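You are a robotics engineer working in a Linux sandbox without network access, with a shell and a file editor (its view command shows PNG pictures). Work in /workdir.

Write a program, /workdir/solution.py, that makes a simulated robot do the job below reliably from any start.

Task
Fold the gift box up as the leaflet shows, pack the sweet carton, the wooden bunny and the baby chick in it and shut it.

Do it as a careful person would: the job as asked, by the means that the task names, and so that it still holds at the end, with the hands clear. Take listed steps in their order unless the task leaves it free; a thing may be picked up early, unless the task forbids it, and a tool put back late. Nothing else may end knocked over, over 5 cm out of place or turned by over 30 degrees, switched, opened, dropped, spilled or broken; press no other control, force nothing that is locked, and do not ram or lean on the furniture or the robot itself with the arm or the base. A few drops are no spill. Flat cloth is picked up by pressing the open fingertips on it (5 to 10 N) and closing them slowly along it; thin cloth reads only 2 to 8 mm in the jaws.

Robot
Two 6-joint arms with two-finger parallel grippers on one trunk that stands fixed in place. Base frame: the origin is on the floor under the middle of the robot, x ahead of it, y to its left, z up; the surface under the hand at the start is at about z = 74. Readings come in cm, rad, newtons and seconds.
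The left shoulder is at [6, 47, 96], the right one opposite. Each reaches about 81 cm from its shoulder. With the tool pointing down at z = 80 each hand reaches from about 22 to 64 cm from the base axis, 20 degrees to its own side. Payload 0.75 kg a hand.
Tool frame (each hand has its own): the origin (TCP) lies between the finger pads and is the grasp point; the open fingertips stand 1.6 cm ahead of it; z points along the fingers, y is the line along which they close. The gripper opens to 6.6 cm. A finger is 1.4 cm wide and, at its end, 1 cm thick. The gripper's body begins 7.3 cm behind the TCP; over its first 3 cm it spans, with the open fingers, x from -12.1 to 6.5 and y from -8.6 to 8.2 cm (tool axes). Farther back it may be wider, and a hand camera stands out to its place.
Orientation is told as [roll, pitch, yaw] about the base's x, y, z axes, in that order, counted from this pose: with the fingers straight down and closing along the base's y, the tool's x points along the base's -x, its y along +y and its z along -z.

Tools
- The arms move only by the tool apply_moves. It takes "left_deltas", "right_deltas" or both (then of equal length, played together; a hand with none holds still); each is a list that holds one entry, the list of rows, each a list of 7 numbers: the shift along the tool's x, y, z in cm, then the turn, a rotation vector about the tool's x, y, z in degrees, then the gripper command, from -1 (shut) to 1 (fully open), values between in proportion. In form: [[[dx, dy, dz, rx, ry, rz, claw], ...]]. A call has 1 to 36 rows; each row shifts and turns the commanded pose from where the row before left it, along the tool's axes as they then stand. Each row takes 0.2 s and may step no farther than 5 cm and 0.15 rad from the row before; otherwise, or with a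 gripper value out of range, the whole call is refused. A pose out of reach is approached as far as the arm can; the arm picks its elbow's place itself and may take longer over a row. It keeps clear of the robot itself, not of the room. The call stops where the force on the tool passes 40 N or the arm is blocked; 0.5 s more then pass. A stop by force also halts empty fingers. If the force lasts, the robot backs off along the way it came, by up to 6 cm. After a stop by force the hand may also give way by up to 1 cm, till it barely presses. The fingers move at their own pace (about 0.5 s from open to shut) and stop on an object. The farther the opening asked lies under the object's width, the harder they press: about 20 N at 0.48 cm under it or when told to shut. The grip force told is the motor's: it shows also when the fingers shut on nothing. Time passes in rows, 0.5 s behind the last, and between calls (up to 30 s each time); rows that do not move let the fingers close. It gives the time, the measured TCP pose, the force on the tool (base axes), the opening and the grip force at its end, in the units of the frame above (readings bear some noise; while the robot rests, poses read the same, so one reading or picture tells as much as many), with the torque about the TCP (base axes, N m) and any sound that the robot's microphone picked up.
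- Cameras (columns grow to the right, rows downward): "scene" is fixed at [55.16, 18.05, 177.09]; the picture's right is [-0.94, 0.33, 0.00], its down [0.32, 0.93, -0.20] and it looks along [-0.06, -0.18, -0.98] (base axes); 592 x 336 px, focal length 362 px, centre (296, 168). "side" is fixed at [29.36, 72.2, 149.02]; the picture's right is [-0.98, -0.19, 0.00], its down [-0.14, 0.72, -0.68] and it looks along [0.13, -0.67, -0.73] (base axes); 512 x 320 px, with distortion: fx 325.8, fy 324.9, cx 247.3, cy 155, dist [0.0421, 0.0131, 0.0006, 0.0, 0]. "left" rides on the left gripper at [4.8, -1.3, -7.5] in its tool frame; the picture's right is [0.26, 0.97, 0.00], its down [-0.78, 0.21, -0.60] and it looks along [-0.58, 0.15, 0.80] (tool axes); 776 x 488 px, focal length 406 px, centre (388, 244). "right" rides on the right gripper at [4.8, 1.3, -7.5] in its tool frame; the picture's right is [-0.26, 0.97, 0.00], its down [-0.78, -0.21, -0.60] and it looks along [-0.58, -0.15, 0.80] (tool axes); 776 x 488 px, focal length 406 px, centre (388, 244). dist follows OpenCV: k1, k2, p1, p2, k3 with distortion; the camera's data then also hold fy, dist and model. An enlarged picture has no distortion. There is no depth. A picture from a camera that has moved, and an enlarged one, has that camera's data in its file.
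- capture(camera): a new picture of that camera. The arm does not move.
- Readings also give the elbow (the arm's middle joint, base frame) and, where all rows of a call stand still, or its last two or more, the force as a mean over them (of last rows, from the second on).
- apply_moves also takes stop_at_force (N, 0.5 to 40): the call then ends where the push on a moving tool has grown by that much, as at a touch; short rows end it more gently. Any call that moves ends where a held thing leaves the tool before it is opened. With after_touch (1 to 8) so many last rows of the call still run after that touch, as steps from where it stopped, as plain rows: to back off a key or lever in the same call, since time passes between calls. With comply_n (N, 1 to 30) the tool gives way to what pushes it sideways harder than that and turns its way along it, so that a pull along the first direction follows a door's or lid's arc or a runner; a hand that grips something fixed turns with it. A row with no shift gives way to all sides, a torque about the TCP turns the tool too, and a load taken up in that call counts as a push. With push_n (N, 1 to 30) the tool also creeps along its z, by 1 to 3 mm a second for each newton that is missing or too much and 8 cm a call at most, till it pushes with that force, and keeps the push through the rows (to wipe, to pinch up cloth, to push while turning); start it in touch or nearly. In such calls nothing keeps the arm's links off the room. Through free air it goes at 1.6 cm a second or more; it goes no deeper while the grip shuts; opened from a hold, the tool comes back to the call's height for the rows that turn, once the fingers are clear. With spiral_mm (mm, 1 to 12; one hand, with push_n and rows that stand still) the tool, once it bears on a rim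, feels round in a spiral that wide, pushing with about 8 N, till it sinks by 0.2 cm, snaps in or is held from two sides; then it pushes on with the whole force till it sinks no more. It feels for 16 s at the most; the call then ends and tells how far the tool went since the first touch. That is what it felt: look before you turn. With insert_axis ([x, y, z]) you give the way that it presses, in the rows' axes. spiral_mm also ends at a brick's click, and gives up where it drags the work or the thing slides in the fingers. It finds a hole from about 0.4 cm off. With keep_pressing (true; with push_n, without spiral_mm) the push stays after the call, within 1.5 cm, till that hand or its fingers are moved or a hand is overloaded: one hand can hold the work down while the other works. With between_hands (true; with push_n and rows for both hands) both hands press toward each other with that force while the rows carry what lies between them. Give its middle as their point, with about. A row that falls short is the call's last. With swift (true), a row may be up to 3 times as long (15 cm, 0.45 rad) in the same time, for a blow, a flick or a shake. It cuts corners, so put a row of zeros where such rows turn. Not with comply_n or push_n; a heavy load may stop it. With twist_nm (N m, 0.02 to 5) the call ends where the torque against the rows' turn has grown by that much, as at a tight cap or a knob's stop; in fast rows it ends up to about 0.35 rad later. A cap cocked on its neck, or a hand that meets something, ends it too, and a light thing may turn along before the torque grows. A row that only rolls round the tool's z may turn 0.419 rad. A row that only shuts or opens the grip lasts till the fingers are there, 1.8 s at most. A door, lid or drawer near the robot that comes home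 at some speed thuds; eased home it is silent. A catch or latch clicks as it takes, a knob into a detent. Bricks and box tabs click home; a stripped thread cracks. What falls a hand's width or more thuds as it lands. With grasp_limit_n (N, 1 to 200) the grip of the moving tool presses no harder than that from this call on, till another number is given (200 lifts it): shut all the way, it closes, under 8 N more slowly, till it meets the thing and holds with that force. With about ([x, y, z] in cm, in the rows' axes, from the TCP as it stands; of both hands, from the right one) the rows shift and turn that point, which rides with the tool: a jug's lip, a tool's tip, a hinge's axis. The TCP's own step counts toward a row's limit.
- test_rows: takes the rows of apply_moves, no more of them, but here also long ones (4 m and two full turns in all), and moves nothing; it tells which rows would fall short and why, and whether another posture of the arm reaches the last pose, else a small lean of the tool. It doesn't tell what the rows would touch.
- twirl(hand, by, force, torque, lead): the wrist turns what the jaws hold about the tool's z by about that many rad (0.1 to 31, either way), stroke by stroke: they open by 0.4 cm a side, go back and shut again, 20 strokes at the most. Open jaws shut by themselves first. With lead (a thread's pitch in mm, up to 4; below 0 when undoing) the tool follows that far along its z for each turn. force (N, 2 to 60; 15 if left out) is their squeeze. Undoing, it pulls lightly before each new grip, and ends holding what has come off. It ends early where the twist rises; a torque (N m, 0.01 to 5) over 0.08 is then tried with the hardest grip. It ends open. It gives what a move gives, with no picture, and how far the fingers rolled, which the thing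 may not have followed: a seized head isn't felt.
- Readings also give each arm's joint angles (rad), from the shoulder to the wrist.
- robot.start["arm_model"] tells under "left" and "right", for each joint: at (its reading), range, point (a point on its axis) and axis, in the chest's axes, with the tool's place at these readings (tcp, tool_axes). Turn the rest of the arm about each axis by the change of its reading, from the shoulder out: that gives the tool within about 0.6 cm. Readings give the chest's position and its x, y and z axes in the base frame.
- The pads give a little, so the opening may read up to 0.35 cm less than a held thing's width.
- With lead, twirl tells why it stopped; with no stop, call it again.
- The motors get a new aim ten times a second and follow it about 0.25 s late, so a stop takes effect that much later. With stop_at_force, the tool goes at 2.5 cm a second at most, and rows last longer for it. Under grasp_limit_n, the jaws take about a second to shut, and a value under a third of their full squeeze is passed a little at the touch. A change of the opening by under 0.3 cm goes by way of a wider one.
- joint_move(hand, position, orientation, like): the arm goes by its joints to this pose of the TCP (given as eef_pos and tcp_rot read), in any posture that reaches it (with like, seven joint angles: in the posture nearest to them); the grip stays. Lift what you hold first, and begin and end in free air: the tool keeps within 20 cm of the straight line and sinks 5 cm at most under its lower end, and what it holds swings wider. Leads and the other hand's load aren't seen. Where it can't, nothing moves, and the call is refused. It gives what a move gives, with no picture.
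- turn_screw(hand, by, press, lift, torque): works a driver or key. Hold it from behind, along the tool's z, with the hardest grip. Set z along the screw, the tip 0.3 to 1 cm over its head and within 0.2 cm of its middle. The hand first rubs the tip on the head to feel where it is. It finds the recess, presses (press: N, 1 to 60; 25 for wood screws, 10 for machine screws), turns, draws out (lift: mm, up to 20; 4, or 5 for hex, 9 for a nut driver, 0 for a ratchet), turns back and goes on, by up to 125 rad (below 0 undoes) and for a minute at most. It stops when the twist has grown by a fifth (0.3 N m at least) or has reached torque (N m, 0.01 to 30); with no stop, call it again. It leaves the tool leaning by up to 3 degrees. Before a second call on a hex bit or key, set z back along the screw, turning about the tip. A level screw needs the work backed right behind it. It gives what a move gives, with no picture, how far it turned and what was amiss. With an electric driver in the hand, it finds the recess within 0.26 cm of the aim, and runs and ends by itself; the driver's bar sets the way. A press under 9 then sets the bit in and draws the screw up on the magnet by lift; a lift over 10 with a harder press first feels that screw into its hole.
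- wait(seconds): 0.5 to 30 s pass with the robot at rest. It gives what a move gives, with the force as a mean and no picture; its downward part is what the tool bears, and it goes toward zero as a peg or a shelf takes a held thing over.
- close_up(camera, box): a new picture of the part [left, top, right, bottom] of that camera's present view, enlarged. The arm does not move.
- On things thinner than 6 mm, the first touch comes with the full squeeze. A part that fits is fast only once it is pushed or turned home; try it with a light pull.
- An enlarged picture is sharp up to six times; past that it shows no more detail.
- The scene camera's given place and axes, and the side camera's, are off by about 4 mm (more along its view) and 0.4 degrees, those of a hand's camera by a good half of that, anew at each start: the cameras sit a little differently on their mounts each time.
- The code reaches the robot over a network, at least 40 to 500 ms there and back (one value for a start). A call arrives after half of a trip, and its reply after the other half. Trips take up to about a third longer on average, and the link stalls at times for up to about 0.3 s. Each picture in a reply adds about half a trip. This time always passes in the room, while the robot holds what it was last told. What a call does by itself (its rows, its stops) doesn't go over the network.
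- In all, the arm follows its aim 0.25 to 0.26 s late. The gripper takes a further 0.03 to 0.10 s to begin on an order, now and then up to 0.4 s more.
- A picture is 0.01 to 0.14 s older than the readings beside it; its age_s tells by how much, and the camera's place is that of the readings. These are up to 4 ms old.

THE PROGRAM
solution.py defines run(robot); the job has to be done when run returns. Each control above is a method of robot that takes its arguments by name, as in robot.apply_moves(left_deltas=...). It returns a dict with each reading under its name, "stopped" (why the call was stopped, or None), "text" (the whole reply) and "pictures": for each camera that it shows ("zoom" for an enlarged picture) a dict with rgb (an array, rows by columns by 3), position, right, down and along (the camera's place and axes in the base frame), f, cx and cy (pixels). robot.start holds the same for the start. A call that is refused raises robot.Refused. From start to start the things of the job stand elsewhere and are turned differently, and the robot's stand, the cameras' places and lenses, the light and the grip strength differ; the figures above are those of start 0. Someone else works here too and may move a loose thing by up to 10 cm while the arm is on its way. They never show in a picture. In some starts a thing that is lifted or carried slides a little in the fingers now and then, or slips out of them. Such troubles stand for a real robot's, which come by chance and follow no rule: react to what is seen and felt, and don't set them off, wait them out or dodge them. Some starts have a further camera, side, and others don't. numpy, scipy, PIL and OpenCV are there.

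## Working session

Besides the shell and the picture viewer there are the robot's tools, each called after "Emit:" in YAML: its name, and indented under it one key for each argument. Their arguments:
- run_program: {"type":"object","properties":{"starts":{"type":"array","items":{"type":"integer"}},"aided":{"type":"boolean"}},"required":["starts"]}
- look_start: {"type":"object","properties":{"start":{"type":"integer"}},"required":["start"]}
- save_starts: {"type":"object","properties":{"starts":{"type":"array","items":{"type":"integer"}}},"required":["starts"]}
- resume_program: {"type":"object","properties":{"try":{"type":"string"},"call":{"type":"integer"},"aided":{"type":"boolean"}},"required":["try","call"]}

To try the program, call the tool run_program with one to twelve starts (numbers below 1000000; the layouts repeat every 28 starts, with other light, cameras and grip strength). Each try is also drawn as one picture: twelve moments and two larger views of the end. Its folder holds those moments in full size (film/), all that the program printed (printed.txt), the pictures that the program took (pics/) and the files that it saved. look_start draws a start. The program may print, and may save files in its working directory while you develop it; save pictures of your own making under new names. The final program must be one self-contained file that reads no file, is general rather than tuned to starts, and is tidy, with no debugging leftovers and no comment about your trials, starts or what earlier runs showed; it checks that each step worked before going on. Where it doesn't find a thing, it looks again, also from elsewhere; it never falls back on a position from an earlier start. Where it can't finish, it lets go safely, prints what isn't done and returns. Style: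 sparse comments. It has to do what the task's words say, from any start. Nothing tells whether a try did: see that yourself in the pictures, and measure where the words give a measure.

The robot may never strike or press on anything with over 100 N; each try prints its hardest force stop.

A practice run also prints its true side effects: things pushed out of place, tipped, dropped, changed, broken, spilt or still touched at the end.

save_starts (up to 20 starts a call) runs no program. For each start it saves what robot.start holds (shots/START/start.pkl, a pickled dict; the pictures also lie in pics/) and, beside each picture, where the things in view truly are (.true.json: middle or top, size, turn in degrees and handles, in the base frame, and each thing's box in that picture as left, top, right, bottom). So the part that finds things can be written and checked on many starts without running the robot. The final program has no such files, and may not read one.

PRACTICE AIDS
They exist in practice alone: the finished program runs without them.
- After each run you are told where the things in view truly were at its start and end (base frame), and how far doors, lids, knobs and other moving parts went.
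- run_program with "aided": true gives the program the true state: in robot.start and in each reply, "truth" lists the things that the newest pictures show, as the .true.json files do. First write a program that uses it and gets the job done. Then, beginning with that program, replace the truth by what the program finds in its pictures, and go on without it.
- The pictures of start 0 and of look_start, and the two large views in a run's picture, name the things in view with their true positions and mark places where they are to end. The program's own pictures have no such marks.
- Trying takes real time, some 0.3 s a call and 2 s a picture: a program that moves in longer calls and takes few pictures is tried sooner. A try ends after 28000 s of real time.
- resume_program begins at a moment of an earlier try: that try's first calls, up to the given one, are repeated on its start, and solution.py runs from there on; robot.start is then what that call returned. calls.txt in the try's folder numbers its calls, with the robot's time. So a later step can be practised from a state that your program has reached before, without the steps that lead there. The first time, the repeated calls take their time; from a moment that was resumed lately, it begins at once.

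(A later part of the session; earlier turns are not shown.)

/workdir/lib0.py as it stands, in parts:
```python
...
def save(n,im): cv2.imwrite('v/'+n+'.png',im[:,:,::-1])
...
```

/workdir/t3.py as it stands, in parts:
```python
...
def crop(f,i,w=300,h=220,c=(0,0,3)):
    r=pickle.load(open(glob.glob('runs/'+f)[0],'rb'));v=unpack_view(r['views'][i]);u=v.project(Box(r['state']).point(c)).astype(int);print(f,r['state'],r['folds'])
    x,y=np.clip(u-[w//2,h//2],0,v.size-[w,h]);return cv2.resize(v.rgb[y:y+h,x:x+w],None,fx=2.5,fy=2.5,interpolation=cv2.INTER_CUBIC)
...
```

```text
truly, at the end (base frame, cm): gift box middle [33.2, 4.4, 74.1], turned -79.0 degrees; sweet carton middle [34.7, -0.3, 75.3], turned -168.0 degrees; gift box inside top [33.6, 4.5, 74.2], turned -79.0 degrees; wooden bunny middle [33.1, 3.8, 75.1], turned 89.0 degrees; baby chick middle [33.1, 9.3, 75.9], turned 175.0 degrees; gift box left wall top middle [31.5, 13.1, 80.1], turned to 88.5 degrees (shut 90.0, open 0.0); gift box right wall top middle [34.9, -4.3, 80.1], turned to 89.1 degrees (shut 90.0, open 0.0); gift box left lid wing middle [32.0, 12.6, 78.1], turned to 90.0 degrees (shut 90.0, open 0.0); gift box right front ear middle [31.9, -4.9, 77.0], turned to 89.5 degrees (shut 90.0, open 0.0); gift box left outer wall middle [31.5, 13.3, 77.1], turned to 89.5 degrees (shut 90.0, open 0.0); gift box right lid wing middle [35.1, -3.6, 78.1], turned to 91.3 degrees (shut 90.0, open 0.0); gift box right outer wall middle [34.9, -4.5, 77.1], turned to 89.5 degrees (shut 90.0, open 0.0); gift box left back ear middle [34.7, 13.7, 77.1], turned to 89.4 degrees (shut 90.0, open 0.0); gift box left inner wall middle [31.6, 12.8, 77.2], turned to 90.8 degrees (shut 90.0, open 0.0); gift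 box right inner wall middle [34.8, -4.0, 77.2], turned to 90.2 degrees (shut 90.0, open 0.0); gift box left front ear middle [28.5, 12.5, 77.0], turned to 89.5 degrees (shut 90.0, open 0.0)
truly, parts that move: gift box front wall turns from 90 (shut) to 0 (open) degrees: 0 at the start, -0.1 to 143.7 on the way, 89.6 at the end; gift box right front ear turns from 90 (shut) to 0 (open) degrees: -0 at the start, -6.3 to 148.9 on the way, 89.5 at the end; gift box right outer wall turns from 90 (shut) to 0 (open) degrees: -0 at the start, -0.1 to 90.6 on the way, 89.5 at the end; gift box left front ear turns from 90 (shut) to 0 (open) degrees: -0 at the start, -6.3 to 149.5 on the way, 89.5 at the end; gift box back wall turns from 90 (shut) to 0 (open) degrees: -0 at the start, -0 to 90.5 on the way, 85.7 at the end; gift box left outer wall turns from 90 (shut) to 0 (open) degrees: -0 at the start, -0.2 to 90.5 on the way, 89.5 at the end; gift box right wall top turns from 90 (shut) to 0 (open) degrees: 0 at the start, -0.4 to 95.3 on the way, 89.1 at the end; gift box right back ear turns from 90 (shut) to 0 (open) degrees: 0 at the start, -6.4 to 149 on the way, 89.4 at the end
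78 s: lift the back wall
138 s: lift the back wall
177 s: lift the back wall
216 s: lift the back wall
256 s: lift the back wall
315 s: raise the back wall
362 s: raise the back wall
393 s: move the box for the front wall
432 s: lift the front wall
490 s: fold the back
539 s: fold the front
577 s: move the box for the right side
614 s: fold the left back ear
659 s: fold the left front ear
690 s: fold the right back ear
735 s: fold the right front ear
772 s: square the back wall
805 s: lift the right side
829 s: raise the right side
852 s: crease the right side
889 s: roll the right side in
933 s: move the box for the rest
968 s: lift the left side
1007 s: raise the left side
1029 s: crease the left side
1064 s: roll the left side in
1119 s: pack the carton
1170 s: pack the bunny
1222 s: pack the chick
1293 s: fold the left wing
1335 s: fold the right wing
1382 s: fold the tuck
1425 s: shut the lid

start 4057: the program ran to its end; ended at 1382 s after 538 calls; force stops 0; side effects: none; picture: runs/086_start4057/film.png
truly, at the start (base frame, cm): gift box middle [35.7, 19.3, 74.1], turned -66.0 degrees; sweet carton middle [32.3, -29.7, 75.5], turned 113.0 degrees; gift box inside top [36.1, 19.4, 74.2], turned -66.0 degrees; wooden bunny middle [39.7, -26.1, 75.3], turned 23.0 degrees; baby chick middle [47.2, -23.4, 76.1], turned 113.0 degrees; gift tray middle [39.7, -26.6, 74.5], turned 113.0 degrees; gift box right front ear middle [32.8, 5.7, 74.1], turned to -0.0 degrees (shut 90.0, open 0.0); gift box front wall middle [28.1, 15.9, 74.1], turned to 0.0 degrees (shut 90.0, open 0.0); gift box right outer wall middle [40.6, 8.2, 74.1], turned to -0.0 degrees (shut 90.0, open 0.0); gift box right wall top middle [41.9, 5.3, 74.1], turned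 to 0.0 degrees (shut 90.0, open 0.0); gift box right inner wall middle [43.2, 2.4, 74.1], turned to 0.0 degrees (shut 90.0, open 0.0); gift box left front ear middle [23.7, 26.1, 74.1], turned to -0.0 degrees (shut 90.0, open 0.0); checked napkin middle [51.5, -55.1, 75.5]; gift box right back ear middle [47.7, 12.4, 74.1], turned to 0.0 degrees (shut 90.0, open 0.0); gift box back wall middle [43.3, 22.7, 74.1], turned to -0.0 degrees (shut 90.0, open 0.0); gift box left outer wall middle [30.8, 30.3, 74.1], turned to -0.0 degrees (shut 90.0, open 0.0)
truly, at the end (base frame, cm): gift box middle [34.4, 2.8, 74.1], turned -78.0 degrees; sweet carton middle [36.0, -1.8, 75.3], turned 15.0 degrees; gift box inside top [34.8, 2.9, 74.2], turned -78.0 degrees; wooden bunny middle [36.2, 2.5, 75.1], turned -67.0 degrees; baby chick middle [33.8, 7.7, 75.9], turned 20.0 degrees; gift box right wall top middle [36.3, -5.9, 80.1], turned to 88.6 degrees (shut 90.0, open 0.0); gift box left wall top middle [32.5, 11.5, 80.1], turned to 89.0 degrees (shut 90.0, open 0.0); gift box right front ear middle [33.3, -6.5, 77.0], turned to 89.5 degrees (shut 90.0, open 0.0); gift box right outer wall middle [36.3, -6.1, 77.1], turned to 89.5 degrees (shut 90.0, open 0.0); gift tray middle [39.7, -26.6, 74.5], turned 113.0 degrees; gift box right lid wing middle [36.4, -5.1, 77.6], turned to 92.4 degrees (shut 90.0, open 0.0); gift box right inner wall middle [36.2, -5.6, 77.2], turned to 90.7 degrees (shut 90.0, open 0.0); gift box left outer wall middle [32.5, 11.7, 77.1], turned to 89.5 degrees (shut 90.0, open 0.0); gift box left lid wing middle [32.9, 10.9, 77.6], turned to 89.1 degrees (shut 90.0, open 0.0); gift box left back ear middle [35.6, 12.1, 77.0], turned to 89.5 degrees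 (shut 90.0, open 0.0); gift box left inner wall middle [32.6, 11.2, 77.2], turned to 90.4 degrees (shut 90.0, open 0.0)
truly, parts that move: gift box right front ear turns from 90 (shut) to 0 (open) degrees: -0 at the start, -3.3 to 148.5 on the way, 89.5 at the end; gift box front wall turns from 90 (shut) to 0 (open) degrees: 0 at the start, 0 to 140.6 on the way, 88.9 at the end; gift box right outer wall turns from 90 (shut) to 0 (open) degrees: -0 at the start, -0.9 to 90.5 on the way, 89.5 at the end; gift box right wall top turns from 90 (shut) to 0 (open) degrees: 0 at the start, -0.8 to 94.9 on the way, 88.6 at the end; gift box right inner wall turns from 90 (shut) to 0 (open) degrees: 0 at the start, -0.1 to 108.1 on the way, 90.7 at the end; gift box left front ear turns from 90 (shut) to 0 (open) degrees: -0 at the start, -3.3 to 146.5 on the way, 89.5 at the end; gift box right back ear turns from 90 (shut) to 0 (open) degrees: 0 at the start, -6.4 to 149.1 on the way, 89.5 at the end; gift box back wall turns from 90 (shut) to 0 (open) degrees: -0 at the start, -0.2 to 90.6 on the way, 87.9 at the end
80 s: lift the back wall
135 s: lift the back wall
172 s: lift the back wall
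209 s: raise the back wall
259 s: raise the back wall
289 s: move the box for the front wall
326 s: lift the front wall
382 s: fold the back
431 s: fold the front
466 s: move the box for the right side
503 s: fold the left back ear
547 s: fold the left front ear
576 s: fold the right back ear
622 s: fold the right front ear
656 s: square the back wall
690 s: lift the right side
716 s: raise the right side
738 s: crease the right side
774 s: roll the right side in
815 s: move the box for the rest
851 s: lift the left side
890 s: raise the left side
913 s: crease the left side
947 s: roll the left side in
999 s: pack the carton
1068 s: pack the bunny
1135 s: pack the chick
1205 s: fold the left wing
1248 s: fold the right wing
1294 s: fold the tuck
1337 s: shut the lid

start 4058: the program ran to its end; ended at 1736 s after 587 calls; force stops 0; side effects: none; picture: runs/086_start4058/film.png
truly, at the start (base frame, cm): gift box middle [33.0, 20.3, 74.1], turned -101.0 degrees; sweet carton middle [37.9, -16.3, 75.5], turned 95.0 degrees; gift box inside top [33.4, 20.2, 74.2], turned -101.0 degrees; wooden bunny middle [46.0, -15.2, 75.3], turned 5.0 degrees; baby chick middle [54.0, -15.0, 76.1], turned 95.0 degrees; gift tray middle [45.8, -15.6, 74.5], turned 95.0 degrees; gift box right outer wall middle [30.8, 8.4, 74.1], turned to -0.0 degrees (shut 90.0, open 0.0); gift box right back ear middle [39.0, 7.7, 74.1], turned to 0.0 degrees (shut 90.0, open 0.0); gift box right wall top middle [30.1, 5.2, 74.1], turned to 0.0 degrees (shut 90.0, open 0.0); gift box back wall middle [41.2, 18.7, 74.1], turned to -0.0 degrees (shut 90.0, open 0.0); gift box right front ear middle [22.9, 10.8, 74.1], turned to -0.0 degrees (shut 90.0, open 0.0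); gift box front wall middle [24.9, 21.8, 74.1], turned to 0.0 degrees (shut 90.0, open 0.0); gift box right inner wall middle [29.5, 2.1, 74.1], turned to 0.0 degrees (shut 90.0, open 0.0); gift box right lid wing middle [47.5, 6.8, 74.1], turned to 0.0 degrees (shut 90.0, open 0.0); gift box lid middle [49.3, 17.1, 74.1], turned to -0.0 degrees (shut 90.0, open 0.0); gift box left outer wall middle [35.3, 32.1, 74.1], turned to -0.0 degrees (shut 90.0, open 0.0)
truly, at the end (base frame, cm): gift box middle [31.8, 5.6, 74.1], turned -79.0 degrees; sweet carton middle [33.3, 1.2, 75.3], turned 11.0 degrees; gift box inside top [32.2, 5.7, 74.2], turned -79.0 degrees; wooden bunny middle [32.1, 5.3, 75.1], turned 89.0 degrees; baby chick middle [31.6, 10.9, 75.9], turned 110.0 degrees; gift box right wall top middle [33.4, -3.1, 80.1], turned to 88.1 degrees (shut 90.0, open 0.0); gift box left wall top middle [30.1, 14.3, 80.1], turned to 87.7 degrees (shut 90.0, open 0.0); gift box right front ear middle [30.4, -3.7, 77.0], turned to 89.5 degrees (shut 90.0, open 0.0); gift box right outer wall middle [33.5, -3.4, 77.1], turned to 89.5 degrees (shut 90.0, open 0.0); gift box left outer wall middle [30.0, 14.5, 77.1], turned to 89.5 degrees (shut 90.0, open 0.0); gift box left lid wing middle [30.8, 13.8, 77.6], turned to 89.0 degrees (shut 90.0, open 0.0); gift box right inner wall middle [33.4, -2.9, 77.2], turned to 91.2 degrees (shut 90.0, open 0.0); gift box right lid wing middle [33.9, -2.3, 77.6], turned to 92.8 degrees (shut 90.0, open 0.0); gift box left back ear middle [33.3, 14.9, 77.1], turned to 89.4 degrees (shut 90.0, open 0.0); gift box left inner wall middle [30.1, 14.0, 77.2], turned to 91.6 degrees (shut 90.0, open 0.0); gift box left front ear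 middle [27.1, 13.7, 77.0], turned to 89.5 degrees (shut 90.0, open 0.0)
truly, parts that move: gift box right outer wall turns from 90 (shut) to 0 (open) degrees: -0 at the start, -1 to 90.5 on the way, 89.5 at the end; gift box right back ear turns from 90 (shut) to 0 (open) degrees: 0 at the start, -6.4 to 151.1 on the way, 89.4 at the end; gift box right wall top turns from 90 (shut) to 0 (open) degrees: 0 at the start, -0.6 to 97.3 on the way, 88.1 at the end; gift box back wall turns from 90 (shut) to 0 (open) degrees: -0 at the start, -0 to 91.4 on the way, 85.1 at the end; gift box right front ear turns from 90 (shut) to 0 (open) degrees: -0 at the start, -5.5 to 149.7 on the way, 89.5 at the end; gift box front wall turns from 90 (shut) to 0 (open) degrees: 0 at the start, 0 to 142.6 on the way, 89 at the end; gift box right inner wall turns from 90 (shut) to 0 (open) degrees: 0 at the start, 0 to 107.4 on the way, 91.2 at the end; gift box right lid wing turns from 90 (shut) to 0 (open) degrees: 0 at the start, 0 to 156.3 on the way, 92.8 at the end
94 s: lift the back wall
160 s: raise the back wall
217 s: raise the back wall
250 s: move the box for the front wall
291 s: move the box for the front wall
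318 s: lift the front wall
388 s: lift the front wall
481 s: fold the back
537 s: fold the front
575 s: move the box for the right side
618 s: fold the left back ear
670 s: fold the left front ear
705 s: fold the right back ear
758 s: fold the right front ear
798 s: square the back wall
848 s: lift the right side
877 s: raise the right side
903 s: crease the right side
944 s: roll the right side in
  That went wrong: the right hand fell short.
1022 s: crease the right side
1073 s: roll the right side in
1124 s: move the box for the rest
1164 s: lift the left side
1217 s: raise the left side
1242 s: crease the left side
1287 s: roll the left side in
1353 s: pack the carton
1416 s: pack the bunny
1469 s: pack the chick
1524 s: fold the left wing
1573 s: fold the right wing
1629 s: fold the tuck
1682 s: shut the lid
```

```bash
cd /workdir; ls; ls runs/086_start4041 runs/086_start4053; wc solution.py m_*.py
```

```text
__pycache__
build.py
c1.py
cal1.pkl
cnt.py
dev.py
e1.py
e10.py
e11.py
e12.py
e13.py
e14.py
e15.py
e9.py
ed.py
ex1.py
f1.py
f1.txt
f2.txt
fake.py
g1.py
g2.py
g3.py
idx.pkl
idx.py
lay.py
lay2.py
lg
lib0.py
m_box.py
m_cal.py
m_core.py
m_job.py
m_motion.py
m_plan.py
m_room.py
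m_task.py
m_track.py
m_vision.py
mk
off.py
old
p10.py
p9.py
pics
q1.py
q2.py
q3.py
q4.py
runs
sheet.py
shots
snap
solution.py
st.py
start0
t1.py
t10.py
t11.py
t2.py
t3.py
t4.py
t5.py
t6.py
t7.py
t8.py
t9.py
t_gift.py
t_survey.py
tc.py
tune.py
tv.pkl
tv.py
tw.py
v
vw.py
wb.py
wb2.py
wb3.py
why.py
runs/086_start4041:
calls.txt
film
film.png
pics
printed.txt
solution.py

runs/086_start4053:
calls.txt
film
film.png
pics
printed.txt
solution.py
  2360  15955 120546 solution.py
   144    799   6071 m_box.py
   225   1373  11141 m_cal.py
   178    959   7061 m_core.py
   281   1693  13891 m_job.py
   192   1296   9586 m_motion.py
   116    660   5214 m_plan.py
    86    616   4100 m_room.py
   628   4822  36459 m_task.py
   239   1875  13282 m_track.py
   268   1842  13653 m_vision.py
  4717  31890 241004 total
```

View /workdir/runs/086_start4041/film.png

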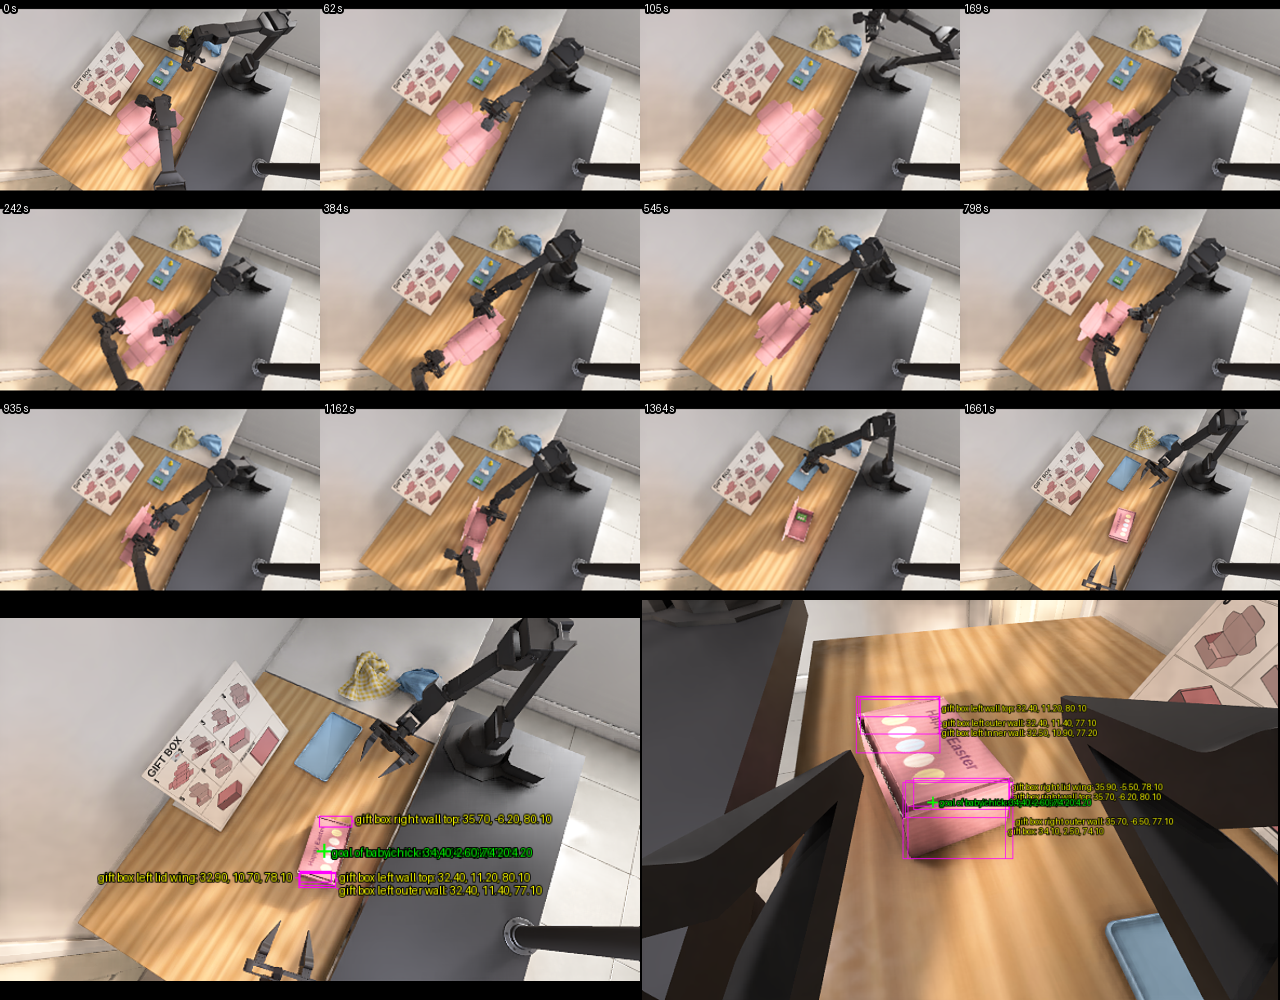

